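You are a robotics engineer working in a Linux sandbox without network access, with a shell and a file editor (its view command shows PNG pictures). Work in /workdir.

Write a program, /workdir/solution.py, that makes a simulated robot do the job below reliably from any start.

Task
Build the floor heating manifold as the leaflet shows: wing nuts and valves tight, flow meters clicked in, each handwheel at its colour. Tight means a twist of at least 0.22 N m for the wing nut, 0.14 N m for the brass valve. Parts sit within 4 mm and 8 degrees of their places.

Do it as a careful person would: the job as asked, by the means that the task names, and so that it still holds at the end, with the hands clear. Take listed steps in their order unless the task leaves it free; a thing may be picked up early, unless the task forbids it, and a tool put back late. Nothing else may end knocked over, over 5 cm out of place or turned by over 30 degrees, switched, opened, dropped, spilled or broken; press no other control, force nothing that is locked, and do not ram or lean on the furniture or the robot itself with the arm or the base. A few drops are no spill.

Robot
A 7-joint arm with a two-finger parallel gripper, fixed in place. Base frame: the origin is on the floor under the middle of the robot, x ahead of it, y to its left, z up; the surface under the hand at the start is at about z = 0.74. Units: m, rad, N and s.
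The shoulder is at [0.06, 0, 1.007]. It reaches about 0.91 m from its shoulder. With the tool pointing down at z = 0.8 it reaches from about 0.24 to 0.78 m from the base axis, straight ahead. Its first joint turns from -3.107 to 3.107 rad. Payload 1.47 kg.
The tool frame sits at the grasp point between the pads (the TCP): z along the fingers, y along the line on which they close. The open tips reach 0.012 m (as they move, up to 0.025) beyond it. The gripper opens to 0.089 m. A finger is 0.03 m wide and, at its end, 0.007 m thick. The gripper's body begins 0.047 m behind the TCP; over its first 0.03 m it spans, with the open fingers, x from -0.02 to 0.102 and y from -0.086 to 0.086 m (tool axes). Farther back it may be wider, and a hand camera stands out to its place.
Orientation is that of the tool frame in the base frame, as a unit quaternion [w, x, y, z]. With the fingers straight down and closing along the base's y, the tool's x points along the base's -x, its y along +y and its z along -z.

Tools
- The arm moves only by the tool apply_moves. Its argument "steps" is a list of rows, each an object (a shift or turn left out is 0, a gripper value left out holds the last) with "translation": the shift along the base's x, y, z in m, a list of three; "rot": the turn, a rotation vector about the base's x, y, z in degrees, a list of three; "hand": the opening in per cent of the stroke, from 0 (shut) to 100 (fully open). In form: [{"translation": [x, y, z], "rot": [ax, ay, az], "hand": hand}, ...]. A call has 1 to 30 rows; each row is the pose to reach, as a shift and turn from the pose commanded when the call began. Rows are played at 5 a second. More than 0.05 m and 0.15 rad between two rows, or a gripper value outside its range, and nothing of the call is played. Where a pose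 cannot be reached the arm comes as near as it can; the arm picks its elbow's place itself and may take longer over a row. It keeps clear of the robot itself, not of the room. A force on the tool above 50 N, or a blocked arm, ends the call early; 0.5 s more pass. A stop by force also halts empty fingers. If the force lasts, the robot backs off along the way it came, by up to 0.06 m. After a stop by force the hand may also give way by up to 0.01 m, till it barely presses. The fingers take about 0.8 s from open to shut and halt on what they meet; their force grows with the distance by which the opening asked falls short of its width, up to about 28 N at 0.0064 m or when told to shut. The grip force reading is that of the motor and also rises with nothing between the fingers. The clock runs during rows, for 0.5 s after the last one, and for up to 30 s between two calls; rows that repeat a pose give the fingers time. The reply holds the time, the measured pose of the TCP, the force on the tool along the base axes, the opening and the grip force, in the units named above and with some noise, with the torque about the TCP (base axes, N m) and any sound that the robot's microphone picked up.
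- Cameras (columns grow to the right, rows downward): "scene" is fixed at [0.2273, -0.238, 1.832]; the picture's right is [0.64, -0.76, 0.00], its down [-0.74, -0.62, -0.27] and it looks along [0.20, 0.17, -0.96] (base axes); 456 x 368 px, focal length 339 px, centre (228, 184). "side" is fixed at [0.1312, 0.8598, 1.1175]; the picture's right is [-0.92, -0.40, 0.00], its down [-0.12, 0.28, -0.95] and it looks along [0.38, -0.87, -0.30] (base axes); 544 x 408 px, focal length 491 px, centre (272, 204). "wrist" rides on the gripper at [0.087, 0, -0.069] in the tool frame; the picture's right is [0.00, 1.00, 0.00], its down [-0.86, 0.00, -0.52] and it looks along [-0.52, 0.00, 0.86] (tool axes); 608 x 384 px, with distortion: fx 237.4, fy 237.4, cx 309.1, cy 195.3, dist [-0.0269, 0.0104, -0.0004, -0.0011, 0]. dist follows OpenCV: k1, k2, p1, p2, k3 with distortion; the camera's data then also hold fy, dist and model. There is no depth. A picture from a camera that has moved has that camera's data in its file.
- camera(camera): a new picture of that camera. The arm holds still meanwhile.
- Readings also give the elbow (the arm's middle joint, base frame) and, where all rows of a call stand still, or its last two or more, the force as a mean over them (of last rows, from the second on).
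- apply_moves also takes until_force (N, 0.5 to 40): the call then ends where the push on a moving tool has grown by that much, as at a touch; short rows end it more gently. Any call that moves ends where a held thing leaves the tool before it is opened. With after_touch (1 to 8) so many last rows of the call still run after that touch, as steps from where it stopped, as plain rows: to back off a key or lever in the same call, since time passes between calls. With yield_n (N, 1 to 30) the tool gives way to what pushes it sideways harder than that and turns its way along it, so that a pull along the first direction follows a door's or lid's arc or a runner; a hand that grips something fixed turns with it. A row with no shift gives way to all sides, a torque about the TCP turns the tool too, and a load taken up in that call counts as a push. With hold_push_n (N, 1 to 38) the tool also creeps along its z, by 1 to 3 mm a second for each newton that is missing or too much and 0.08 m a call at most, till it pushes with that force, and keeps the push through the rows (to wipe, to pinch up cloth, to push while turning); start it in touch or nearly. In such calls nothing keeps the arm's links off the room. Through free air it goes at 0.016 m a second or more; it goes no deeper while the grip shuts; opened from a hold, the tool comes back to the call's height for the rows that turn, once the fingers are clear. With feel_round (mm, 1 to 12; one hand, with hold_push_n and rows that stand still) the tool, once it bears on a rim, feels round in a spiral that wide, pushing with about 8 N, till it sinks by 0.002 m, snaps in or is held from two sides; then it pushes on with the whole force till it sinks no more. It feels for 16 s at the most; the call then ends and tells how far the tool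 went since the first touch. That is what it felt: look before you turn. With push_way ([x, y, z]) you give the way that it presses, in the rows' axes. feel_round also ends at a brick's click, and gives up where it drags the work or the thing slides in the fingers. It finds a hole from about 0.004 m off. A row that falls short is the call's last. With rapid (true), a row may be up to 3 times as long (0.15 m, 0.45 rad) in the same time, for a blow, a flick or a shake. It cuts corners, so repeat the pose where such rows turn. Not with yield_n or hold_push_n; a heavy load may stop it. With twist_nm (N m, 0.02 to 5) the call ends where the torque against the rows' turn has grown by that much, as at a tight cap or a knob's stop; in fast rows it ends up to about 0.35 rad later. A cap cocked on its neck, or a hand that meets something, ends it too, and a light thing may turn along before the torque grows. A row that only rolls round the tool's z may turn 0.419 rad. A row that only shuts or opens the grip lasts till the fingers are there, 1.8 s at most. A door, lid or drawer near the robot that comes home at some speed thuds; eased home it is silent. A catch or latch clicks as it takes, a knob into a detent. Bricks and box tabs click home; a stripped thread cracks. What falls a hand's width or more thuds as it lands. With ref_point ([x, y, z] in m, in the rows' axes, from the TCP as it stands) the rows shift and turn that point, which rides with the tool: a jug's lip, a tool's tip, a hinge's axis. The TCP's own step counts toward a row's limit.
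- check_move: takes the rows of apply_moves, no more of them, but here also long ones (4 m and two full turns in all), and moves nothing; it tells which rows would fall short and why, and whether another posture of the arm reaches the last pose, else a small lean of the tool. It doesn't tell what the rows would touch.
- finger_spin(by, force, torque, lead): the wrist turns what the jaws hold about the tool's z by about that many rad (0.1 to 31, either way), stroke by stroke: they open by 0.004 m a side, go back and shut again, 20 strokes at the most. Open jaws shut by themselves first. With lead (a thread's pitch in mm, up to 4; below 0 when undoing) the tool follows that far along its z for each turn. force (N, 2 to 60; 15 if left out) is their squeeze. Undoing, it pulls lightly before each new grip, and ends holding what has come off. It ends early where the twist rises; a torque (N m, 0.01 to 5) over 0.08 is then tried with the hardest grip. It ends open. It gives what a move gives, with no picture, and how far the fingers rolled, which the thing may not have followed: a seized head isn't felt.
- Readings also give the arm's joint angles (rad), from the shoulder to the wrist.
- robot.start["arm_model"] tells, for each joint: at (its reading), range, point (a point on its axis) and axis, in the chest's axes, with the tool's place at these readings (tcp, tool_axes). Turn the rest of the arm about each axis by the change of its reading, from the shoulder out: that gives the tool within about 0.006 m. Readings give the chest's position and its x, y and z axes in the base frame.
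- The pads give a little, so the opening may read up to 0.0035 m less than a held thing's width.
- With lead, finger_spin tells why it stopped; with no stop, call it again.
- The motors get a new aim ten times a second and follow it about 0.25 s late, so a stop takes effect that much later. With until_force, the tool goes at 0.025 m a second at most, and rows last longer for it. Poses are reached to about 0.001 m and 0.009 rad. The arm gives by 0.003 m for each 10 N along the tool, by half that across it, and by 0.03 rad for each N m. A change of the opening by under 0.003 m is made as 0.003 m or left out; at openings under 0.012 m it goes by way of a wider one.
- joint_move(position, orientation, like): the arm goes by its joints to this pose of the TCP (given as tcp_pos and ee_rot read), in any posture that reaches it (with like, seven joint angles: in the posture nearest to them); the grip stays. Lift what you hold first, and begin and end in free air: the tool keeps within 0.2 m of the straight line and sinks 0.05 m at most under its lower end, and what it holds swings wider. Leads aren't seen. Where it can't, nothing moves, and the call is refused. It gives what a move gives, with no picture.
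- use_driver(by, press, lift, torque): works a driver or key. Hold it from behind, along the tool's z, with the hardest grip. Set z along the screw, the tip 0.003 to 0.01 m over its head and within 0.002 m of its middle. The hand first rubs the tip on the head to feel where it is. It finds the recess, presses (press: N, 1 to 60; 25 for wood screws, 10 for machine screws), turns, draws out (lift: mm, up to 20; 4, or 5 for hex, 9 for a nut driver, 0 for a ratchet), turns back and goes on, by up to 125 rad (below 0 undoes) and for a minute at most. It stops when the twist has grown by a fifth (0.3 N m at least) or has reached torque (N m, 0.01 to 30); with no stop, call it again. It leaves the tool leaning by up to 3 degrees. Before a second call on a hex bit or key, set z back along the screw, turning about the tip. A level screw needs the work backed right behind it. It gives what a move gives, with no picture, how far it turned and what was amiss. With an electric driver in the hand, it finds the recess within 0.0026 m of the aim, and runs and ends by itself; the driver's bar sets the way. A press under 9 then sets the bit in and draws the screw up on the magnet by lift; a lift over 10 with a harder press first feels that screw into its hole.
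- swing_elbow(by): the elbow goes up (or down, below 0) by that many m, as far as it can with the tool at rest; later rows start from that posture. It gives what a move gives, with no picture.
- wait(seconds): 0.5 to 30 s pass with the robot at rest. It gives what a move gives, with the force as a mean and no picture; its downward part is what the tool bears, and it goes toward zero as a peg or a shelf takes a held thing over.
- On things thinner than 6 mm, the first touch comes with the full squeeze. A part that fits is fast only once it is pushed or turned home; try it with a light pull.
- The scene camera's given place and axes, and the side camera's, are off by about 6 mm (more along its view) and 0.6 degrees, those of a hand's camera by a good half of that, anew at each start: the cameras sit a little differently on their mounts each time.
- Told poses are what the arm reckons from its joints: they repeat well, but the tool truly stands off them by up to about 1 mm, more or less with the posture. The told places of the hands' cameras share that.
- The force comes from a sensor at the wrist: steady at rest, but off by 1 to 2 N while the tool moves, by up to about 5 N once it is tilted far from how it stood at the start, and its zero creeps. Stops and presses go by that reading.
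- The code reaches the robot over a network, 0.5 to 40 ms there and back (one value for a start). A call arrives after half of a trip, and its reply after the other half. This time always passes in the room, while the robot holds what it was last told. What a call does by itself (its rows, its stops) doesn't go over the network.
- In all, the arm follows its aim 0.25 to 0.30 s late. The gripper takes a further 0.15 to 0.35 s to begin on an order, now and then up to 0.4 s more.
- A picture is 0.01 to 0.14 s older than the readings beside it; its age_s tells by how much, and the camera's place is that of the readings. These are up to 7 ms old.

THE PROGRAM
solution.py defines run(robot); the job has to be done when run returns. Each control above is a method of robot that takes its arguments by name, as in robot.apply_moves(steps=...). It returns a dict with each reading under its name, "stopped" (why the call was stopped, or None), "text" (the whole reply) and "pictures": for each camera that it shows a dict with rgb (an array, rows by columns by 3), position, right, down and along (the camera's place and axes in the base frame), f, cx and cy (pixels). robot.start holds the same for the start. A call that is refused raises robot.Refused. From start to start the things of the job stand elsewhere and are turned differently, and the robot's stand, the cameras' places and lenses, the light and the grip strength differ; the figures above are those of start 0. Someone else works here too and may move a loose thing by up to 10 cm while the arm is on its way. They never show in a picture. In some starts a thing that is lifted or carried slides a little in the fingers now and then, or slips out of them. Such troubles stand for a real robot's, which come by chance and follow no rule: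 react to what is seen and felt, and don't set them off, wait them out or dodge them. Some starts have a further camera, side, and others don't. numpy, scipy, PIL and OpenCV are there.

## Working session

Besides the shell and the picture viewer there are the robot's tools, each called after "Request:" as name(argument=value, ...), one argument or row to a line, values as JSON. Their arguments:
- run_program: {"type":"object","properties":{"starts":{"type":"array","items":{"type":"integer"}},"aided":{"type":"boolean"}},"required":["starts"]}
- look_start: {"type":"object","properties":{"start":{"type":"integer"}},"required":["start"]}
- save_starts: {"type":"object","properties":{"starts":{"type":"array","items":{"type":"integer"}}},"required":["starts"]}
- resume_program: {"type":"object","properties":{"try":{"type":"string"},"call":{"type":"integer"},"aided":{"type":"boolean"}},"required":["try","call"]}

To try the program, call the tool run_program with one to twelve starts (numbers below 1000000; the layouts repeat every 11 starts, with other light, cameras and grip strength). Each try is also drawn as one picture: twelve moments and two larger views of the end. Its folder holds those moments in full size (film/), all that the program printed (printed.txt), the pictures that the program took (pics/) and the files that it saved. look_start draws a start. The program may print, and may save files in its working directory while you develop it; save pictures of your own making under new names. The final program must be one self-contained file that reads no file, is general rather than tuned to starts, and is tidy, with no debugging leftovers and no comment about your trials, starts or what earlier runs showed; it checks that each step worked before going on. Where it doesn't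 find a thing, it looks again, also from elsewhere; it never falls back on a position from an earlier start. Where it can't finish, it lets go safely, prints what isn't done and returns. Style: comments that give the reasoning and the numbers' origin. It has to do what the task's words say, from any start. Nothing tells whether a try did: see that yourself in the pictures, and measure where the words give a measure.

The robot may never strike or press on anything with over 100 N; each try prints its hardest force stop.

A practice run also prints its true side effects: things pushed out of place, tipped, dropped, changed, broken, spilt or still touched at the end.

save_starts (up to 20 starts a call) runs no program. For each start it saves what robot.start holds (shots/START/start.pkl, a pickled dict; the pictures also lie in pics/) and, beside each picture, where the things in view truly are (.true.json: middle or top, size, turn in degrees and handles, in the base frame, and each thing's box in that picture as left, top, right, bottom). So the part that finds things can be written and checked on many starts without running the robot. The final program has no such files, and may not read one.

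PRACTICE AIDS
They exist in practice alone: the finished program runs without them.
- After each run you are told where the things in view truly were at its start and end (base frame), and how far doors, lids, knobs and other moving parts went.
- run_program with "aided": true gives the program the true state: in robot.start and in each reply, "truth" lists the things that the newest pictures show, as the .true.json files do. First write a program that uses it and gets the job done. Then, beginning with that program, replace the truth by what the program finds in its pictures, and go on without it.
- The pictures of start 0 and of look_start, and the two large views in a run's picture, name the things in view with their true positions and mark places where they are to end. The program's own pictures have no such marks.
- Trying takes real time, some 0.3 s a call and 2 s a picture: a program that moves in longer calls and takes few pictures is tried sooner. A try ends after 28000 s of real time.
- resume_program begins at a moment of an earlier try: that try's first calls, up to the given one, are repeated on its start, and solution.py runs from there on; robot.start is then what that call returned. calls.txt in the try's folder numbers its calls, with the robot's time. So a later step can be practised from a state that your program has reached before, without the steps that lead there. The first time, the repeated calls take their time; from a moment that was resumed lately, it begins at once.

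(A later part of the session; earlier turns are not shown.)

Request:
run_program(
  starts=[0,1,2,3,4,6],
  aided=true,
)

```text
start 0: the program crashed; ended at 4 s after 1 calls; force stops 0; side effects: none; picture: runs/015_start0/film.png
truly, at the start (base frame, m): blue return bar middle [0.506, 0.29, 0.762], turned 3.0 degrees; red supply bar middle [0.475, 0.394, 0.762], turned -7.0 degrees; clamp strap middle [0.284, 0.1, 0.747], turned -15.0 degrees; clamp strap middle [0.265, -0.299, 0.747], turned -165.0 degrees; yellow handwheel middle [0.432, -0.374, 0.751], turned -159.0 degrees; green handwheel middle [0.344, -0.171, 0.751], turned -70.0 degrees; orange handwheel middle [0.364, -0.453, 0.751], turned -133.0 degrees; purple handwheel middle [0.418, -0.239, 0.751], turned 17.0 degrees; wing nut middle [0.331, -0.078, 0.748], turned -165.0 degrees; wing nut middle [0.347, -0.299, 0.748], turned -7.0 degrees; brass valve middle [0.462, -0.194, 0.751], turned 147.0 degrees; flow meter middle [0.641, -0.147, 0.752], turned -41.0 degrees; brass valve middle [0.5, -0.257, 0.768], turned -90.0 degrees; flow meter middle [0.56, -0.257, 0.777], turned -90.0 degrees; brass valve middle [0.5, -0.311, 0.768], turned -90.0 degrees; flow meter middle [0.74, -0.225, 0.752], turned -7.0 degrees
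truly, at the end (base frame, m): blue return bar middle [0.506, 0.29, 0.762], turned 3.0 degrees; red supply bar middle [0.475, 0.394, 0.762], turned -7.0 degrees; clamp strap middle [0.284, 0.1, 0.747], turned -15.0 degrees; clamp strap middle [0.265, -0.299, 0.747], turned -165.0 degrees; yellow handwheel middle [0.432, -0.374, 0.751], turned -159.0 degrees; green handwheel middle [0.344, -0.171, 0.751], turned -70.0 degrees; orange handwheel middle [0.364, -0.453, 0.751], turned -133.0 degrees; purple handwheel middle [0.418, -0.239, 0.751], turned 17.0 degrees; wing nut middle [0.331, -0.078, 0.748], turned -165.0 degrees; wing nut middle [0.347, -0.299, 0.748], turned -7.0 degrees; brass valve middle [0.462, -0.194, 0.751], turned 147.0 degrees; flow meter middle [0.641, -0.147, 0.752], turned -41.0 degrees; brass valve middle [0.5, -0.257, 0.768], turned -90.0 degrees; flow meter middle [0.56, -0.257, 0.777], turned -90.0 degrees; brass valve middle [0.5, -0.311, 0.768], turned -90.0 degrees; flow meter middle [0.74, -0.225, 0.752], turned -7.0 degrees
~~~~~~~~~~~~^^
  File "solution.py", line 1456, in wrapped
    try: r = f(self, *a, **k)
             ~^^^^^^^^^^^^^^^
  File "solution.py", line 920, in take_stock
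    for view in self.gaze(self.board.p, [(0, -31, 0.36)]):
                ~~~~~~~~~^^^^^^^^^^^^^^^^^^^^^^^^^^^^^^^^
  File "solution.py", line 895, in gaze
    self.travel(pose)
    ~~~~~~~~~~~^^^^^^
  File "solution.py", line 873, in travel
    self.arm.swing(path)
    ~~~~~~~~~~~~~~^^^^^^
  File "solution.py", line 767, in swing
    self.read(self.robot.joint_move(position=poses[-1].p.tolist(), orientation=[w, x, y, z], like=path[-1].tolist()))
              ~~~~~~~~~~~~~~~~~~~~~^^^^^^^^^^^^^^^^^^^^^^^^^^^^^^^^^^^^^^^^^^^^^^^^^^^^^^^^^^^^^^^^^^^^^^^^^^^^^^^^^
  File "solution.py", line 1449, in call
    L('  #%d t%.0f' % (_S['n'], r['t']), '<'.join(who), {k: v for k, v in kw.items() if k not in ('steps', 'position', 'orientation', 'like')} or '', _b(np.array(r['tcp_pos'])), 'q7 %.2f' % r['joint angles'][6], 'F', _f(r['contact_force'], 1), 'Tz %.2f' % r['wrist_torque'][2], 'o %.1f' % (r['opening'] * 1000), 'STOP' if r['stopped'] else '', extra)
    ~^^^^^^^^^^^^^^^^^^^^^^^^^^^^^^^^^^^^^^^^^^^^^^^^^^^^^^^^^^^^^^^^^^^^^^^^^^^^^^^^^^^^^^^^^^^^^^^^^^^^^^^^^^^^^^^^^^^^^^^^^^^^^^^^^^^^^^^^^^^^^^^^^^^^^^^^^^^^^^^^^^^^^^^^^^^^^^^^^^^^^^^^^^^^^^^^^^^^^^^^^^^^^^^^^^^^^^^^^^^^^^^^^^^^^^^^^^^^^^^^^^^^^^^^^^^^^^^^^^^^^^^^^^^^^^^^^^^^^^^^^^^^^^^^^^^^^^^^^^^^^^^^^^^^^^^^^^^^^^^^^^^^^^^^^^^^^^^^^^^^^^^^^
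  File "solution.py", line 1420, in L
    print(*a, file=_log, flush=True)
    ~~~~~^^^^^^^^^^^^^^^^^^^^^^^^^^^
TypeError: print() got an unexpected keyword argument 'file'

During handling of the above exception, another exception occurred:

Traceback (most recent call last):
  File "solution.py", line 1488, in run
    except Exception: print(_tb.format_exc()[-1500:]); L(_tb.format_exc())
                      ~~~~~^^^^^^^^^^^^^^^^^^^^^^^^^^
  File "solution.py", line 1469, in print
    import builtins; L('TROUBLE' if 'again' in str(a) else 'PRINT', *a)
                     ~^^^^^^^^^^^^^^^^^^^^^^^^^^^^^^^^^^^^^^^^^^^^^^^^^
  File "solution.py", line 1420, in L
    print(*a, file=_log, flush=True)
    ~~~~~^^^^^^^^^^^^^^^^^^^^^^^^^^^
TypeError: print() got an unexpected keyword argument 'file'

start 1: the program crashed; ended at 3 s after 1 calls; force stops 0; side effects: none; picture: runs/015_start1/film.png
truly, at the start (base frame, m): blue return bar middle [0.17, 0.593, 0.762], turned 51.0 degrees; red supply bar middle [0.031, 0.766, 0.762], turned -143.0 degrees; clamp strap middle [0.125, 0.365, 0.747], turned 82.0 degrees; clamp strap middle [0.287, 0.224, 0.747], turned 27.0 degrees; yellow handwheel middle [0.447, 0.09, 0.751], turned 125.0 degrees; green handwheel middle [0.374, 0.234, 0.751], turned -154.0 degrees; orange handwheel middle [0.556, 0.116, 0.751], turned 76.0 degrees; purple handwheel middle [0.409, 0.147, 0.751], turned -20.0 degrees; wing nut middle [0.357, 0.098, 0.748], turned -109.0 degrees; wing nut middle [0.398, 0.056, 0.748], turned 141.0 degrees; brass valve middle [0.42, 0.275, 0.751], turned 103.0 degrees; flow meter middle [0.499, 0.472, 0.752], turned 4.0 degrees; brass valve middle [0.532, 0.245, 0.768], turned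 -45.0 degrees; flow meter middle [0.663, 0.317, 0.752], turned -12.0 degrees; brass valve middle [0.571, 0.207, 0.768], turned -45.0 degrees; flow meter middle [0.613, 0.25, 0.777], turned -45.0 degrees
truly, at the end (base frame, m): blue return bar middle [0.17, 0.593, 0.762], turned 51.0 degrees; red supply bar middle [0.031, 0.766, 0.762], turned -143.0 degrees; clamp strap middle [0.125, 0.365, 0.747], turned 82.0 degrees; clamp strap middle [0.287, 0.224, 0.747], turned 27.0 degrees; yellow handwheel middle [0.447, 0.09, 0.751], turned 125.0 degrees; green handwheel middle [0.374, 0.234, 0.751], turned -154.0 degrees; orange handwheel middle [0.556, 0.116, 0.751], turned 76.0 degrees; purple handwheel middle [0.409, 0.147, 0.751], turned -20.0 degrees; wing nut middle [0.357, 0.098, 0.748], turned -109.0 degrees; wing nut middle [0.398, 0.056, 0.748], turned 141.0 degrees; brass valve middle [0.42, 0.275, 0.751], turned 103.0 degrees; flow meter middle [0.499, 0.472, 0.752], turned 4.0 degrees; brass valve middle [0.532, 0.245, 0.768], turned -45.0 degrees; flow meter middle [0.663, 0.317, 0.752], turned -12.0 degrees; brass valve middle [0.571, 0.207, 0.768], turned -45.0 degrees; flow meter middle [0.613, 0.25, 0.777], turned -45.0 degrees
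~~~~~~~~~~~~^^
  File "solution.py", line 1456, in wrapped
    try: r = f(self, *a, **k)
             ~^^^^^^^^^^^^^^^
  File "solution.py", line 920, in take_stock
    for view in self.gaze(self.board.p, [(0, -31, 0.36)]):
                ~~~~~~~~~^^^^^^^^^^^^^^^^^^^^^^^^^^^^^^^^
  File "solution.py", line 895, in gaze
    self.travel(pose)
    ~~~~~~~~~~~^^^^^^
  File "solution.py", line 873, in travel
    self.arm.swing(path)
    ~~~~~~~~~~~~~~^^^^^^
  File "solution.py", line 767, in swing
    self.read(self.robot.joint_move(position=poses[-1].p.tolist(), orientation=[w, x, y, z], like=path[-1].tolist()))
              ~~~~~~~~~~~~~~~~~~~~~^^^^^^^^^^^^^^^^^^^^^^^^^^^^^^^^^^^^^^^^^^^^^^^^^^^^^^^^^^^^^^^^^^^^^^^^^^^^^^^^^
  File "solution.py", line 1449, in call
    L('  #%d t%.0f' % (_S['n'], r['t']), '<'.join(who), {k: v for k, v in kw.items() if k not in ('steps', 'position', 'orientation', 'like')} or '', _b(np.array(r['tcp_pos'])), 'q7 %.2f' % r['joint angles'][6], 'F', _f(r['contact_force'], 1), 'Tz %.2f' % r['wrist_torque'][2], 'o %.1f' % (r['opening'] * 1000), 'STOP' if r['stopped'] else '', extra)
    ~^^^^^^^^^^^^^^^^^^^^^^^^^^^^^^^^^^^^^^^^^^^^^^^^^^^^^^^^^^^^^^^^^^^^^^^^^^^^^^^^^^^^^^^^^^^^^^^^^^^^^^^^^^^^^^^^^^^^^^^^^^^^^^^^^^^^^^^^^^^^^^^^^^^^^^^^^^^^^^^^^^^^^^^^^^^^^^^^^^^^^^^^^^^^^^^^^^^^^^^^^^^^^^^^^^^^^^^^^^^^^^^^^^^^^^^^^^^^^^^^^^^^^^^^^^^^^^^^^^^^^^^^^^^^^^^^^^^^^^^^^^^^^^^^^^^^^^^^^^^^^^^^^^^^^^^^^^^^^^^^^^^^^^^^^^^^^^^^^^^^^^^^^
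  File "solution.py", line 1420, in L
    print(*a, file=_log, flush=True)
    ~~~~~^^^^^^^^^^^^^^^^^^^^^^^^^^^
TypeError: print() got an unexpected keyword argument 'file'

During handling of the above exception, another exception occurred:

Traceback (most recent call last):
  File "solution.py", line 1488, in run
    except Exception: print(_tb.format_exc()[-1500:]); L(_tb.format_exc())
                      ~~~~~^^^^^^^^^^^^^^^^^^^^^^^^^^
  File "solution.py", line 1469, in print
    import builtins; L('TROUBLE' if 'again' in str(a) else 'PRINT', *a)
                     ~^^^^^^^^^^^^^^^^^^^^^^^^^^^^^^^^^^^^^^^^^^^^^^^^^
  File "solution.py", line 1420, in L
    print(*a, file=_log, flush=True)
    ~~~~~^^^^^^^^^^^^^^^^^^^^^^^^^^^
TypeError: print() got an unexpected keyword argument 'file'

start 2: the program crashed; ended at 4 s after 1 calls; force stops 0; side effects: none; picture: runs/015_start2/film.png
truly, at the start (base frame, m): blue return bar middle [0.212, 0.673, 0.762], turned 45.0 degrees; red supply bar middle [0.044, 0.735, 0.762], turned 36.0 degrees; clamp strap middle [0.173, 0.357, 0.747], turned 48.0 degrees; clamp strap middle [0.331, 0.252, 0.747], turned -154.0 degrees; yellow handwheel middle [0.573, 0.092, 0.751], turned -65.0 degrees; green handwheel middle [0.474, 0.232, 0.751], turned -43.0 degrees; orange handwheel middle [0.665, 0.063, 0.751], turned 60.0 degrees; purple handwheel middle [0.46, 0.112, 0.751], turned 22.0 degrees; wing nut middle [0.437, 0.177, 0.748], turned -156.0 degrees; wing nut middle [0.518, 0.057, 0.748], turned 55.0 degrees; brass valve middle [0.471, 0.266, 0.754], turned 93.0 degrees; flow meter middle [0.544, 0.491, 0.752], turned 106.0 degrees; brass valve middle [0.603, 0.245, 0.768], turned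 -45.0 degrees; flow meter middle [0.658, 0.343, 0.752], turned -46.0 degrees; brass valve middle [0.602, 0.173, 0.751], turned 28.0 degrees; flow meter middle [0.711, 0.272, 0.759], turned 44.0 degrees
truly, at the end (base frame, m): blue return bar middle [0.212, 0.673, 0.762], turned 45.0 degrees; red supply bar middle [0.044, 0.735, 0.762], turned 36.0 degrees; clamp strap middle [0.173, 0.357, 0.747], turned 48.0 degrees; clamp strap middle [0.331, 0.252, 0.747], turned -154.0 degrees; yellow handwheel middle [0.573, 0.092, 0.751], turned -65.0 degrees; green handwheel middle [0.474, 0.232, 0.751], turned -43.0 degrees; orange handwheel middle [0.665, 0.063, 0.751], turned 60.0 degrees; purple handwheel middle [0.46, 0.112, 0.751], turned 22.0 degrees; wing nut middle [0.437, 0.177, 0.748], turned -156.0 degrees; wing nut middle [0.518, 0.057, 0.748], turned 55.0 degrees; brass valve middle [0.471, 0.266, 0.754], turned 93.0 degrees; flow meter middle [0.544, 0.491, 0.752], turned 106.0 degrees; brass valve middle [0.603, 0.245, 0.768], turned -45.0 degrees; flow meter middle [0.658, 0.343, 0.752], turned -46.0 degrees; brass valve middle [0.602, 0.173, 0.751], turned 28.0 degrees; flow meter middle [0.711, 0.272, 0.759], turned 44.0 degrees
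~~~~~~~~~~~~^^
  File "solution.py", line 1456, in wrapped
    try: r = f(self, *a, **k)
             ~^^^^^^^^^^^^^^^
  File "solution.py", line 920, in take_stock
    for view in self.gaze(self.board.p, [(0, -31, 0.36)]):
                ~~~~~~~~~^^^^^^^^^^^^^^^^^^^^^^^^^^^^^^^^
  File "solution.py", line 895, in gaze
    self.travel(pose)
    ~~~~~~~~~~~^^^^^^
  File "solution.py", line 873, in travel
    self.arm.swing(path)
    ~~~~~~~~~~~~~~^^^^^^
  File "solution.py", line 767, in swing
    self.read(self.robot.joint_move(position=poses[-1].p.tolist(), orientation=[w, x, y, z], like=path[-1].tolist()))
              ~~~~~~~~~~~~~~~~~~~~~^^^^^^^^^^^^^^^^^^^^^^^^^^^^^^^^^^^^^^^^^^^^^^^^^^^^^^^^^^^^^^^^^^^^^^^^^^^^^^^^^
  File "solution.py", line 1449, in call
    L('  #%d t%.0f' % (_S['n'], r['t']), '<'.join(who), {k: v for k, v in kw.items() if k not in ('steps', 'position', 'orientation', 'like')} or '', _b(np.array(r['tcp_pos'])), 'q7 %.2f' % r['joint angles'][6], 'F', _f(r['contact_force'], 1), 'Tz %.2f' % r['wrist_torque'][2], 'o %.1f' % (r['opening'] * 1000), 'STOP' if r['stopped'] else '', extra)
    ~^^^^^^^^^^^^^^^^^^^^^^^^^^^^^^^^^^^^^^^^^^^^^^^^^^^^^^^^^^^^^^^^^^^^^^^^^^^^^^^^^^^^^^^^^^^^^^^^^^^^^^^^^^^^^^^^^^^^^^^^^^^^^^^^^^^^^^^^^^^^^^^^^^^^^^^^^^^^^^^^^^^^^^^^^^^^^^^^^^^^^^^^^^^^^^^^^^^^^^^^^^^^^^^^^^^^^^^^^^^^^^^^^^^^^^^^^^^^^^^^^^^^^^^^^^^^^^^^^^^^^^^^^^^^^^^^^^^^^^^^^^^^^^^^^^^^^^^^^^^^^^^^^^^^^^^^^^^^^^^^^^^^^^^^^^^^^^^^^^^^^^^^^
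  File "solution.py", line 1420, in L
    print(*a, file=_log, flush=True)
    ~~~~~^^^^^^^^^^^^^^^^^^^^^^^^^^^
TypeError: print() got an unexpected keyword argument 'file'

During handling of the above exception, another exception occurred:

Traceback (most recent call last):
  File "solution.py", line 1488, in run
    except Exception: print(_tb.format_exc()[-1500:]); L(_tb.format_exc())
                      ~~~~~^^^^^^^^^^^^^^^^^^^^^^^^^^
  File "solution.py", line 1469, in print
    import builtins; L('TROUBLE' if 'again' in str(a) else 'PRINT', *a)
                     ~^^^^^^^^^^^^^^^^^^^^^^^^^^^^^^^^^^^^^^^^^^^^^^^^^
  File "solution.py", line 1420, in L
    print(*a, file=_log, flush=True)
    ~~~~~^^^^^^^^^^^^^^^^^^^^^^^^^^^
TypeError: print() got an unexpected keyword argument 'file'

start 3: the program crashed; ended at 4 s after 1 calls; force stops 0; side effects: none; picture: runs/015_start3/film.png
truly, at the start (base frame, m): blue return bar middle [0.176, 0.527, 0.762], turned 35.0 degrees; red supply bar middle [0.157, 0.682, 0.762], turned 42.0 degrees; clamp strap middle [0.191, 0.331, 0.747], turned 58.0 degrees; clamp strap middle [0.308, 0.187, 0.747], turned 75.0 degrees; yellow handwheel middle [0.618, 0.046, 0.751], turned -69.0 degrees; green handwheel middle [0.48, 0.132, 0.751], turned -33.0 degrees; orange handwheel middle [0.715, -0.011, 0.751], turned 133.0 degrees; purple handwheel middle [0.529, 0.054, 0.751], turned 16.0 degrees; wing nut middle [0.422, 0.086, 0.748], turned 147.0 degrees; wing nut middle [0.484, -0.003, 0.748], turned -179.0 degrees; brass valve middle [0.545, 0.171, 0.751], turned -142.0 degrees; flow meter middle [0.583, 0.283, 0.752], turned 162.0 degrees; brass valve middle [0.603, 0.175, 0.768], turned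 -45.0 degrees; flow meter middle [0.742, 0.275, 0.752], turned 150.0 degrees; brass valve middle [0.641, 0.136, 0.768], turned -45.0 degrees; flow meter middle [0.684, 0.179, 0.777], turned -45.0 degrees
truly, at the end (base frame, m): blue return bar middle [0.176, 0.527, 0.762], turned 35.0 degrees; red supply bar middle [0.157, 0.682, 0.762], turned 42.0 degrees; clamp strap middle [0.191, 0.331, 0.747], turned 58.0 degrees; clamp strap middle [0.308, 0.187, 0.747], turned 75.0 degrees; yellow handwheel middle [0.618, 0.046, 0.751], turned -69.0 degrees; green handwheel middle [0.48, 0.132, 0.751], turned -33.0 degrees; orange handwheel middle [0.715, -0.011, 0.751], turned 133.0 degrees; purple handwheel middle [0.529, 0.054, 0.751], turned 16.0 degrees; wing nut middle [0.422, 0.086, 0.748], turned 147.0 degrees; wing nut middle [0.484, -0.003, 0.748], turned -179.0 degrees; brass valve middle [0.545, 0.171, 0.751], turned -142.0 degrees; flow meter middle [0.583, 0.283, 0.752], turned 162.0 degrees; brass valve middle [0.603, 0.175, 0.768], turned -45.0 degrees; flow meter middle [0.742, 0.275, 0.752], turned 150.0 degrees; brass valve middle [0.641, 0.136, 0.768], turned -45.0 degrees; flow meter middle [0.684, 0.179, 0.777], turned -45.0 degrees
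~~~~~~~~~~~~^^
  File "solution.py", line 1456, in wrapped
    try: r = f(self, *a, **k)
             ~^^^^^^^^^^^^^^^
  File "solution.py", line 920, in take_stock
    for view in self.gaze(self.board.p, [(0, -31, 0.36)]):
                ~~~~~~~~~^^^^^^^^^^^^^^^^^^^^^^^^^^^^^^^^
  File "solution.py", line 895, in gaze
    self.travel(pose)
    ~~~~~~~~~~~^^^^^^
  File "solution.py", line 873, in travel
    self.arm.swing(path)
    ~~~~~~~~~~~~~~^^^^^^
  File "solution.py", line 767, in swing
    self.read(self.robot.joint_move(position=poses[-1].p.tolist(), orientation=[w, x, y, z], like=path[-1].tolist()))
              ~~~~~~~~~~~~~~~~~~~~~^^^^^^^^^^^^^^^^^^^^^^^^^^^^^^^^^^^^^^^^^^^^^^^^^^^^^^^^^^^^^^^^^^^^^^^^^^^^^^^^^
  File "solution.py", line 1449, in call
    L('  #%d t%.0f' % (_S['n'], r['t']), '<'.join(who), {k: v for k, v in kw.items() if k not in ('steps', 'position', 'orientation', 'like')} or '', _b(np.array(r['tcp_pos'])), 'q7 %.2f' % r['joint angles'][6], 'F', _f(r['contact_force'], 1), 'Tz %.2f' % r['wrist_torque'][2], 'o %.1f' % (r['opening'] * 1000), 'STOP' if r['stopped'] else '', extra)
    ~^^^^^^^^^^^^^^^^^^^^^^^^^^^^^^^^^^^^^^^^^^^^^^^^^^^^^^^^^^^^^^^^^^^^^^^^^^^^^^^^^^^^^^^^^^^^^^^^^^^^^^^^^^^^^^^^^^^^^^^^^^^^^^^^^^^^^^^^^^^^^^^^^^^^^^^^^^^^^^^^^^^^^^^^^^^^^^^^^^^^^^^^^^^^^^^^^^^^^^^^^^^^^^^^^^^^^^^^^^^^^^^^^^^^^^^^^^^^^^^^^^^^^^^^^^^^^^^^^^^^^^^^^^^^^^^^^^^^^^^^^^^^^^^^^^^^^^^^^^^^^^^^^^^^^^^^^^^^^^^^^^^^^^^^^^^^^^^^^^^^^^^^^
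  File "solution.py", line 1420, in L
    print(*a, file=_log, flush=True)
    ~~~~~^^^^^^^^^^^^^^^^^^^^^^^^^^^
TypeError: print() got an unexpected keyword argument 'file'

During handling of the above exception, another exception occurred:

Traceback (most recent call last):
  File "solution.py", line 1488, in run
    except Exception: print(_tb.format_exc()[-1500:]); L(_tb.format_exc())
                      ~~~~~^^^^^^^^^^^^^^^^^^^^^^^^^^
  File "solution.py", line 1469, in print
    import builtins; L('TROUBLE' if 'again' in str(a) else 'PRINT', *a)
                     ~^^^^^^^^^^^^^^^^^^^^^^^^^^^^^^^^^^^^^^^^^^^^^^^^^
  File "solution.py", line 1420, in L
    print(*a, file=_log, flush=True)
    ~~~~~^^^^^^^^^^^^^^^^^^^^^^^^^^^
TypeError: print() got an unexpected keyword argument 'file'

start 4: the program crashed; ended at 3 s after 1 calls; force stops 0; side effects: none; picture: runs/015_start4/film.png
truly, at the start (base frame, m): blue return bar middle [0.261, 0.505, 0.762], turned 38.0 degrees; red supply bar middle [0.185, 0.618, 0.762], turned -125.0 degrees; clamp strap middle [0.186, 0.295, 0.747], turned 53.0 degrees; clamp strap middle [0.321, 0.159, 0.747], turned -118.0 degrees; yellow handwheel middle [0.55, 0.024, 0.751], turned -50.0 degrees; green handwheel middle [0.493, 0.14, 0.751], turned 89.0 degrees; orange handwheel middle [0.58, -0.072, 0.751], turned 15.0 degrees; purple handwheel middle [0.532, 0.078, 0.751], turned -47.0 degrees; wing nut middle [0.485, 0.036, 0.748], turned 59.0 degrees; wing nut middle [0.529, -0.035, 0.748], turned 76.0 degrees; brass valve middle [0.573, 0.154, 0.751], turned 47.0 degrees; flow meter middle [0.619, 0.361, 0.752], turned 153.0 degrees; brass valve middle [0.636, 0.09, 0.751], turned -154.0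 degrees; flow meter middle [0.681, 0.182, 0.777], turned -45.0 degrees; brass valve middle [0.664, 0.048, 0.751], turned 2.0 degrees; flow meter middle [0.719, 0.144, 0.777], turned -45.0 degrees
truly, at the end (base frame, m): blue return bar middle [0.261, 0.505, 0.762], turned 38.0 degrees; red supply bar middle [0.185, 0.618, 0.762], turned -125.0 degrees; clamp strap middle [0.186, 0.295, 0.747], turned 53.0 degrees; clamp strap middle [0.321, 0.159, 0.747], turned -118.0 degrees; yellow handwheel middle [0.55, 0.024, 0.751], turned -50.0 degrees; green handwheel middle [0.493, 0.14, 0.751], turned 89.0 degrees; orange handwheel middle [0.58, -0.072, 0.751], turned 15.0 degrees; purple handwheel middle [0.532, 0.078, 0.751], turned -47.0 degrees; wing nut middle [0.485, 0.036, 0.748], turned 59.0 degrees; wing nut middle [0.529, -0.035, 0.748], turned 76.0 degrees; brass valve middle [0.573, 0.154, 0.751], turned 47.0 degrees; flow meter middle [0.619, 0.361, 0.752], turned 153.0 degrees; brass valve middle [0.636, 0.09, 0.751], turned -154.0 degrees; flow meter middle [0.681, 0.182, 0.777], turned -45.0 degrees; brass valve middle [0.664, 0.048, 0.751], turned 2.0 degrees; flow meter middle [0.719, 0.144, 0.777], turned -45.0 degrees
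~~~~~~~~~~~~^^
  File "solution.py", line 1456, in wrapped
    try: r = f(self, *a, **k)
             ~^^^^^^^^^^^^^^^
  File "solution.py", line 920, in take_stock
    for view in self.gaze(self.board.p, [(0, -31, 0.36)]):
                ~~~~~~~~~^^^^^^^^^^^^^^^^^^^^^^^^^^^^^^^^
  File "solution.py", line 895, in gaze
    self.travel(pose)
    ~~~~~~~~~~~^^^^^^
  File "solution.py", line 873, in travel
    self.arm.swing(path)
    ~~~~~~~~~~~~~~^^^^^^
  File "solution.py", line 767, in swing
    self.read(self.robot.joint_move(position=poses[-1].p.tolist(), orientation=[w, x, y, z], like=path[-1].tolist()))
              ~~~~~~~~~~~~~~~~~~~~~^^^^^^^^^^^^^^^^^^^^^^^^^^^^^^^^^^^^^^^^^^^^^^^^^^^^^^^^^^^^^^^^^^^^^^^^^^^^^^^^^
  File "solution.py", line 1449, in call
    L('  #%d t%.0f' % (_S['n'], r['t']), '<'.join(who), {k: v for k, v in kw.items() if k not in ('steps', 'position', 'orientation', 'like')} or '', _b(np.array(r['tcp_pos'])), 'q7 %.2f' % r['joint angles'][6], 'F', _f(r['contact_force'], 1), 'Tz %.2f' % r['wrist_torque'][2], 'o %.1f' % (r['opening'] * 1000), 'STOP' if r['stopped'] else '', extra)
    ~^^^^^^^^^^^^^^^^^^^^^^^^^^^^^^^^^^^^^^^^^^^^^^^^^^^^^^^^^^^^^^^^^^^^^^^^^^^^^^^^^^^^^^^^^^^^^^^^^^^^^^^^^^^^^^^^^^^^^^^^^^^^^^^^^^^^^^^^^^^^^^^^^^^^^^^^^^^^^^^^^^^^^^^^^^^^^^^^^^^^^^^^^^^^^^^^^^^^^^^^^^^^^^^^^^^^^^^^^^^^^^^^^^^^^^^^^^^^^^^^^^^^^^^^^^^^^^^^^^^^^^^^^^^^^^^^^^^^^^^^^^^^^^^^^^^^^^^^^^^^^^^^^^^^^^^^^^^^^^^^^^^^^^^^^^^^^^^^^^^^^^^^^
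  File "solution.py", line 1420, in L
    print(*a, file=_log, flush=True)
    ~~~~~^^^^^^^^^^^^^^^^^^^^^^^^^^^
TypeError: print() got an unexpected keyword argument 'file'

During handling of the above exception, another exception occurred:

Traceback (most recent call last):
  File "solution.py", line 1488, in run
    except Exception: print(_tb.format_exc()[-1500:]); L(_tb.format_exc())
                      ~~~~~^^^^^^^^^^^^^^^^^^^^^^^^^^
  File "solution.py", line 1469, in print
    import builtins; L('TROUBLE' if 'again' in str(a) else 'PRINT', *a)
                     ~^^^^^^^^^^^^^^^^^^^^^^^^^^^^^^^^^^^^^^^^^^^^^^^^^
  File "solution.py", line 1420, in L
    print(*a, file=_log, flush=True)
    ~~~~~^^^^^^^^^^^^^^^^^^^^^^^^^^^
TypeError: print() got an unexpected keyword argument 'file'

start 6: the program crashed; ended at 4 s after 1 calls; force stops 0; side effects: none; picture: runs/015_start6/film.png
truly, at the start (base frame, m): blue return bar middle [0.229, 0.619, 0.762], turned 44.0 degrees; red supply bar middle [0.083, 0.652, 0.762], turned 44.0 degrees; clamp strap middle [0.163, 0.371, 0.747], turned -157.0 degrees; clamp strap middle [0.338, 0.21, 0.747], turned -143.0 degrees; yellow handwheel middle [0.516, -0.012, 0.751], turned 92.0 degrees; green handwheel middle [0.438, 0.141, 0.751], turned -75.0 degrees; orange handwheel middle [0.558, 0.068, 0.751], turned -142.0 degrees; purple handwheel middle [0.532, 0.156, 0.751], turned -59.0 degrees; wing nut middle [0.333, 0.108, 0.748], turned -170.0 degrees; wing nut middle [0.464, 0.065, 0.748], turned 91.0 degrees; brass valve middle [0.497, 0.194, 0.751], turned 135.0 degrees; flow meter middle [0.555, 0.417, 0.752], turned -113.0 degrees; brass valve middle [0.603, 0.175, 0.768],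 turned -45.0 degrees; flow meter middle [0.646, 0.217, 0.777], turned -45.0 degrees; brass valve middle [0.602, 0.106, 0.751], turned 171.0 degrees; flow meter middle [0.646, 0.301, 0.752], turned -124.0 degrees
truly, at the end (base frame, m): blue return bar middle [0.229, 0.619, 0.762], turned 44.0 degrees; red supply bar middle [0.083, 0.652, 0.762], turned 44.0 degrees; clamp strap middle [0.163, 0.371, 0.747], turned -157.0 degrees; clamp strap middle [0.338, 0.21, 0.747], turned -143.0 degrees; yellow handwheel middle [0.516, -0.012, 0.751], turned 92.0 degrees; green handwheel middle [0.438, 0.141, 0.751], turned -75.0 degrees; orange handwheel middle [0.558, 0.068, 0.751], turned -142.0 degrees; purple handwheel middle [0.532, 0.156, 0.751], turned -59.0 degrees; wing nut middle [0.333, 0.108, 0.748], turned -170.0 degrees; wing nut middle [0.464, 0.065, 0.748], turned 91.0 degrees; brass valve middle [0.497, 0.194, 0.751], turned 135.0 degrees; flow meter middle [0.555, 0.417, 0.752], turned -113.0 degrees; brass valve middle [0.603, 0.175, 0.768], turned -45.0 degrees; flow meter middle [0.646, 0.217, 0.777], turned -45.0 degrees; brass valve middle [0.602, 0.106, 0.751], turned 171.0 degrees; flow meter middle [0.646, 0.301, 0.752], turned -124.0 degrees
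~~~~~~~~~~~~^^
  File "solution.py", line 1456, in wrapped
    try: r = f(self, *a, **k)
             ~^^^^^^^^^^^^^^^
  File "solution.py", line 920, in take_stock
    for view in self.gaze(self.board.p, [(0, -31, 0.36)]):
                ~~~~~~~~~^^^^^^^^^^^^^^^^^^^^^^^^^^^^^^^^
  File "solution.py", line 895, in gaze
    self.travel(pose)
    ~~~~~~~~~~~^^^^^^
  File "solution.py", line 873, in travel
    self.arm.swing(path)
    ~~~~~~~~~~~~~~^^^^^^
  File "solution.py", line 767, in swing
    self.read(self.robot.joint_move(position=poses[-1].p.tolist(), orientation=[w, x, y, z], like=path[-1].tolist()))
              ~~~~~~~~~~~~~~~~~~~~~^^^^^^^^^^^^^^^^^^^^^^^^^^^^^^^^^^^^^^^^^^^^^^^^^^^^^^^^^^^^^^^^^^^^^^^^^^^^^^^^^
  File "solution.py", line 1449, in call
    L('  #%d t%.0f' % (_S['n'], r['t']), '<'.join(who), {k: v for k, v in kw.items() if k not in ('steps', 'position', 'orientation', 'like')} or '', _b(np.array(r['tcp_pos'])), 'q7 %.2f' % r['joint angles'][6], 'F', _f(r['contact_force'], 1), 'Tz %.2f' % r['wrist_torque'][2], 'o %.1f' % (r['opening'] * 1000), 'STOP' if r['stopped'] else '', extra)
    ~^^^^^^^^^^^^^^^^^^^^^^^^^^^^^^^^^^^^^^^^^^^^^^^^^^^^^^^^^^^^^^^^^^^^^^^^^^^^^^^^^^^^^^^^^^^^^^^^^^^^^^^^^^^^^^^^^^^^^^^^^^^^^^^^^^^^^^^^^^^^^^^^^^^^^^^^^^^^^^^^^^^^^^^^^^^^^^^^^^^^^^^^^^^^^^^^^^^^^^^^^^^^^^^^^^^^^^^^^^^^^^^^^^^^^^^^^^^^^^^^^^^^^^^^^^^^^^^^^^^^^^^^^^^^^^^^^^^^^^^^^^^^^^^^^^^^^^^^^^^^^^^^^^^^^^^^^^^^^^^^^^^^^^^^^^^^^^^^^^^^^^^^^
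  File "solution.py", line 1420, in L
    print(*a, file=_log, flush=True)
    ~~~~~^^^^^^^^^^^^^^^^^^^^^^^^^^^
TypeError: print() got an unexpected keyword argument 'file'

During handling of the above exception, another exception occurred:

Traceback (most recent call last):
  File "solution.py", line 1488, in run
    except Exception: print(_tb.format_exc()[-1500:]); L(_tb.format_exc())
                      ~~~~~^^^^^^^^^^^^^^^^^^^^^^^^^^
  File "solution.py", line 1469, in print
    import builtins; L('TROUBLE' if 'again' in str(a) else 'PRINT', *a)
                     ~^^^^^^^^^^^^^^^^^^^^^^^^^^^^^^^^^^^^^^^^^^^^^^^^^
  File "solution.py", line 1420, in L
    print(*a, file=_log, flush=True)
    ~~~~~^^^^^^^^^^^^^^^^^^^^^^^^^^^
TypeError: print() got an unexpected keyword argument 'file'
```

```bash
cd /workdir && cat z_debug.py && cat mk.sh && wc -l src/*.py && cat ls.py
```

```text
# ---- debugging only
import sys as _sys, time as _time, pickle as _pickle, traceback as _tb
_log = open('log.txt', 'w'); _S = {'n': 0, 'pic': 0, 'truth': None, 'job': None, 't': 0}
def L(*a):
    print(*a, file=_log, flush=True)
def _f(v, k=1000, d=1): return '[' + ' '.join(('%.' + str(d) + 'f') % (x * k) for x in v) + ']'
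def _b(p):
    b = getattr(_S['job'].bench, 'board', None) if _S['job'] else None
    return _f(b.inv()(p) if b else p)
_SKIP = ('t', 'tcp_pos', 'ee_rot', 'contact_force', 'wrist_torque', 'opening', 'grasp_force', 'joint angles', 'elbow', 'chest position', 'chest axes', "joints allow a turn about the tool's z of", 'mean force')
class _Robot:
    def __init__(s, r): s.r = r; s.start = r.start; s.Refused = r.Refused
    def __getattr__(s, name):
        def call(**kw):
            f = _sys._getframe(1); who = []
            while f and len(who) < 3:
                if f.f_code.co_name not in ('step', 'wrapped', '<listcomp>'): who.append(f.f_code.co_name)
                f = f.f_back
            try: r = getattr(s.r, name)(**kw)
            except s.Refused as e:
                L('   REFUSED', name, e); raise
            _S['n'] += 1
            if r.get('truth'): _S['truth'] = r['truth']
            if name == 'camera':
                _S['pic'] += 1; L('  #%d pic %d' % (_S['n'], _S['pic']), '<'.join(who))
                j = _S['job']
                if r.get('truth') and j and j.bench.held:
                    h = j.bench.held; m = (j.arm.pose @ j.bench.grasp.tool.inv())(h.shape.middle)
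                    for t in (r['truth']['things'] if isinstance(r['truth'], dict) else r['truth']):
                        if norm(np.array(t['centre']) - m) < 0.02: L('     truth in tool', _f(j.arm.pose.R.T @ (np.array(t['centre']) - m)), 'tilt', t['tilt'], 'believed %.0f' % (np.arccos((j.arm.pose @ j.bench.grasp.tool.inv()).R[2, 2]) / DEG))
                return r
            _S['t'] = r['t']
            extra = ' / '.join(x[:110] for x in r['text'].split('\n') if x.split(':')[0] not in _SKIP and 'changed by as much' not in x)
            L('  #%d t%.0f' % (_S['n'], r['t']), '<'.join(who), {k: v for k, v in kw.items() if k not in ('steps', 'position', 'orientation', 'like')} or '', _b(np.array(r['tcp_pos'])), 'q7 %.2f' % r['joint angles'][6], 'F', _f(r['contact_force'], 1), 'Tz %.2f' % r['wrist_torque'][2], 'o %.1f' % (r['opening'] * 1000), 'STOP' if r['stopped'] else '', extra)
            return r
        return call
def _wrap(cls, name, say):
    f = getattr(cls, name)
    def wrapped(self, *a, **k):
        t0 = _time.process_time()
        try: r = f(self, *a, **k)
        except Trouble as e:
            L(name, 'TROUBLE', e); raise
        L(name, say(self, a, r), '(%.1fs)' % (_time.process_time() - t0)); return r
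    setattr(cls, name, wrapped)
def _th(t): return '%s %s tilt %.0f' % (t.kind, _b(t.middle), np.arccos(np.clip(t.pose.R[2, 2], -1, 1)) / DEG)
_wrap(Planner, 'best', lambda s, a, p: p and '%s cost %.1f w %.1f open %.1f builds %s -> %s' % (_th(p.thing), p.cost, p.grasp.width * 1000, p.grasp.opening * 1000, p.builds, _b(p.goal.p)))
_wrap(Bench, 'confirm', lambda s, a, r: '%s %s score %.2f seen %.2f' % (_th(a[0]), r, *_S['fit']))
_wrap(Bench, 'update', lambda s, a, r: 'missing %s; ' % s.missing() + '; '.join(_th(t) + ' %.2f' % getattr(t, 'score', 0) for t in s.things if t.loose))
_wrap(Bench, 'take_stock', lambda s, a, r: 'board %s %.2f mount %s colours %s' % (_f(s.board.p), heading(s.board.R[:, 0]) / DEG, _f(s.mount.p), s.colours))
_wrap(Job, 'install', lambda s, a, r: 'DONE %s t=%.0f' % (_th(r), _S['t']))
_wrap(Job, 'measure', lambda s, a, r: '%s yaw %.2f score %.2f' % (_th(a[0]), heading(s.bench.board.R.T @ a[0].pose.R[:, 0]) / DEG, r))
def print(*a):
    import builtins; L('TROUBLE' if 'again' in str(a) else 'PRINT', *a)
    if 'again' not in str(a): builtins.print(*a)
_fit0 = fit
def fit(*a, **k):
    _S['fit'] = _fit0(*a, **k); return _S['fit']
_look0 = Bench.look; _views = []
def _look(s):
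    v = _look0(s)
    _views.append(dict(n=_S['n'], pic=_S['pic'], camera=(v.camera.R, v.camera.p), tool=(v.tool.R, v.tool.p), opening=v.opening, f=v.f, centre=v.centre, dist=v.dist, colour=s.table_colour,
        things=[(t.kind, t.pose.R, t.pose.p, t.loose, t is s.held) for t in s.things], grasp=s.held and (s.grasp.tool.R, s.grasp.tool.p, s.grasp.width), who=_sys._getframe(1).f_code.co_name))
    return v
Bench.look = _look
_init0 = Job.__init__
def _init(s, robot):
    _init0(s, robot); _S['job'] = s
Job.__init__ = _init
_run0 = run
def run(robot):
    try: _run0(_Robot(robot))
    except Exception: print(_tb.format_exc()[-1500:]); L(_tb.format_exc())
    _pickle.dump(_views, open('views.pkl', 'wb')); print('end t=%.0f calls %d cpu %.0f' % (_S['t'], _S['n'], _time.process_time()))
#!/bin/bash
cd /workdir; cat src/[a-z]_*.py > sol_plain.py; cat src/[a-z]_*.py "$@" > solution.py
  119 src/a_core.py
  151 src/b_view.py
  162 src/c_shapes.py
  138 src/d_match.py
  149 src/e_find.py
   89 src/f_arm.py
  186 src/g_bench.py
  190 src/h_plan.py
  229 src/i_job.py
 1413 total
import sys,glob,re
# ls.py RUNPREFIX [from to] : summary, or the calls in a range
for run in sorted(glob.glob(f'runs/{sys.argv[1]}*')):
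    L=open(run+'/log.txt').read().split('\n')
    if len(sys.argv)>2 and sys.argv[2].isdigit():
        a,b=int(sys.argv[2]),int(sys.argv[3]); n=0
        for l in L:
            m=re.match(r'\s+#(\d+)',l); n=int(m.group(1)) if m else n
            if a<=n<=b and 'swing<travel' not in l and 'reach<travel' not in l: print(re.sub(r'<install|<build|<run|look<_look<|<fasten|until_|\'','',l)[:170].strip())
    elif len(sys.argv)>2:
        n=0; print('==',run)
        for l in L:
            m=re.match(r'\s+#(\d+)',l); n=int(m.group(1)) if m else n
            if re.search(sys.argv[2],l): print('' if m else n,re.sub(r'<install|<build|<run|look<_look<|<fasten|until_|\'','',l)[:170].strip())
    else:
        o=[];tries=0;picks=0;n=0
        for l in L:
            m=re.match(r'\s+#(\d+)',l); n=int(m.group(1)) if m else n
            if re.search(r'(lower|push|start_thread)<fasten.*until_force.: (2|9)\}',l): tries+=1
            if re.search(r'fingers<pick',l) and 'o ' in l: pass
            if l.startswith('confirm'): picks+=1
            if l.startswith('install DONE'): o.append('%s%d/%d'%(l.split()[2][0] if 'wheel' not in l and 'bar' not in l else 'w' if 'wheel' in l else 'b',picks,tries)); tries=picks=0
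            if 'TROUBLE' in l or 'Error' in l: o.append('<#%d %s>'%(n,l[:70]))
        print(run[5:],' '.join(o))
```

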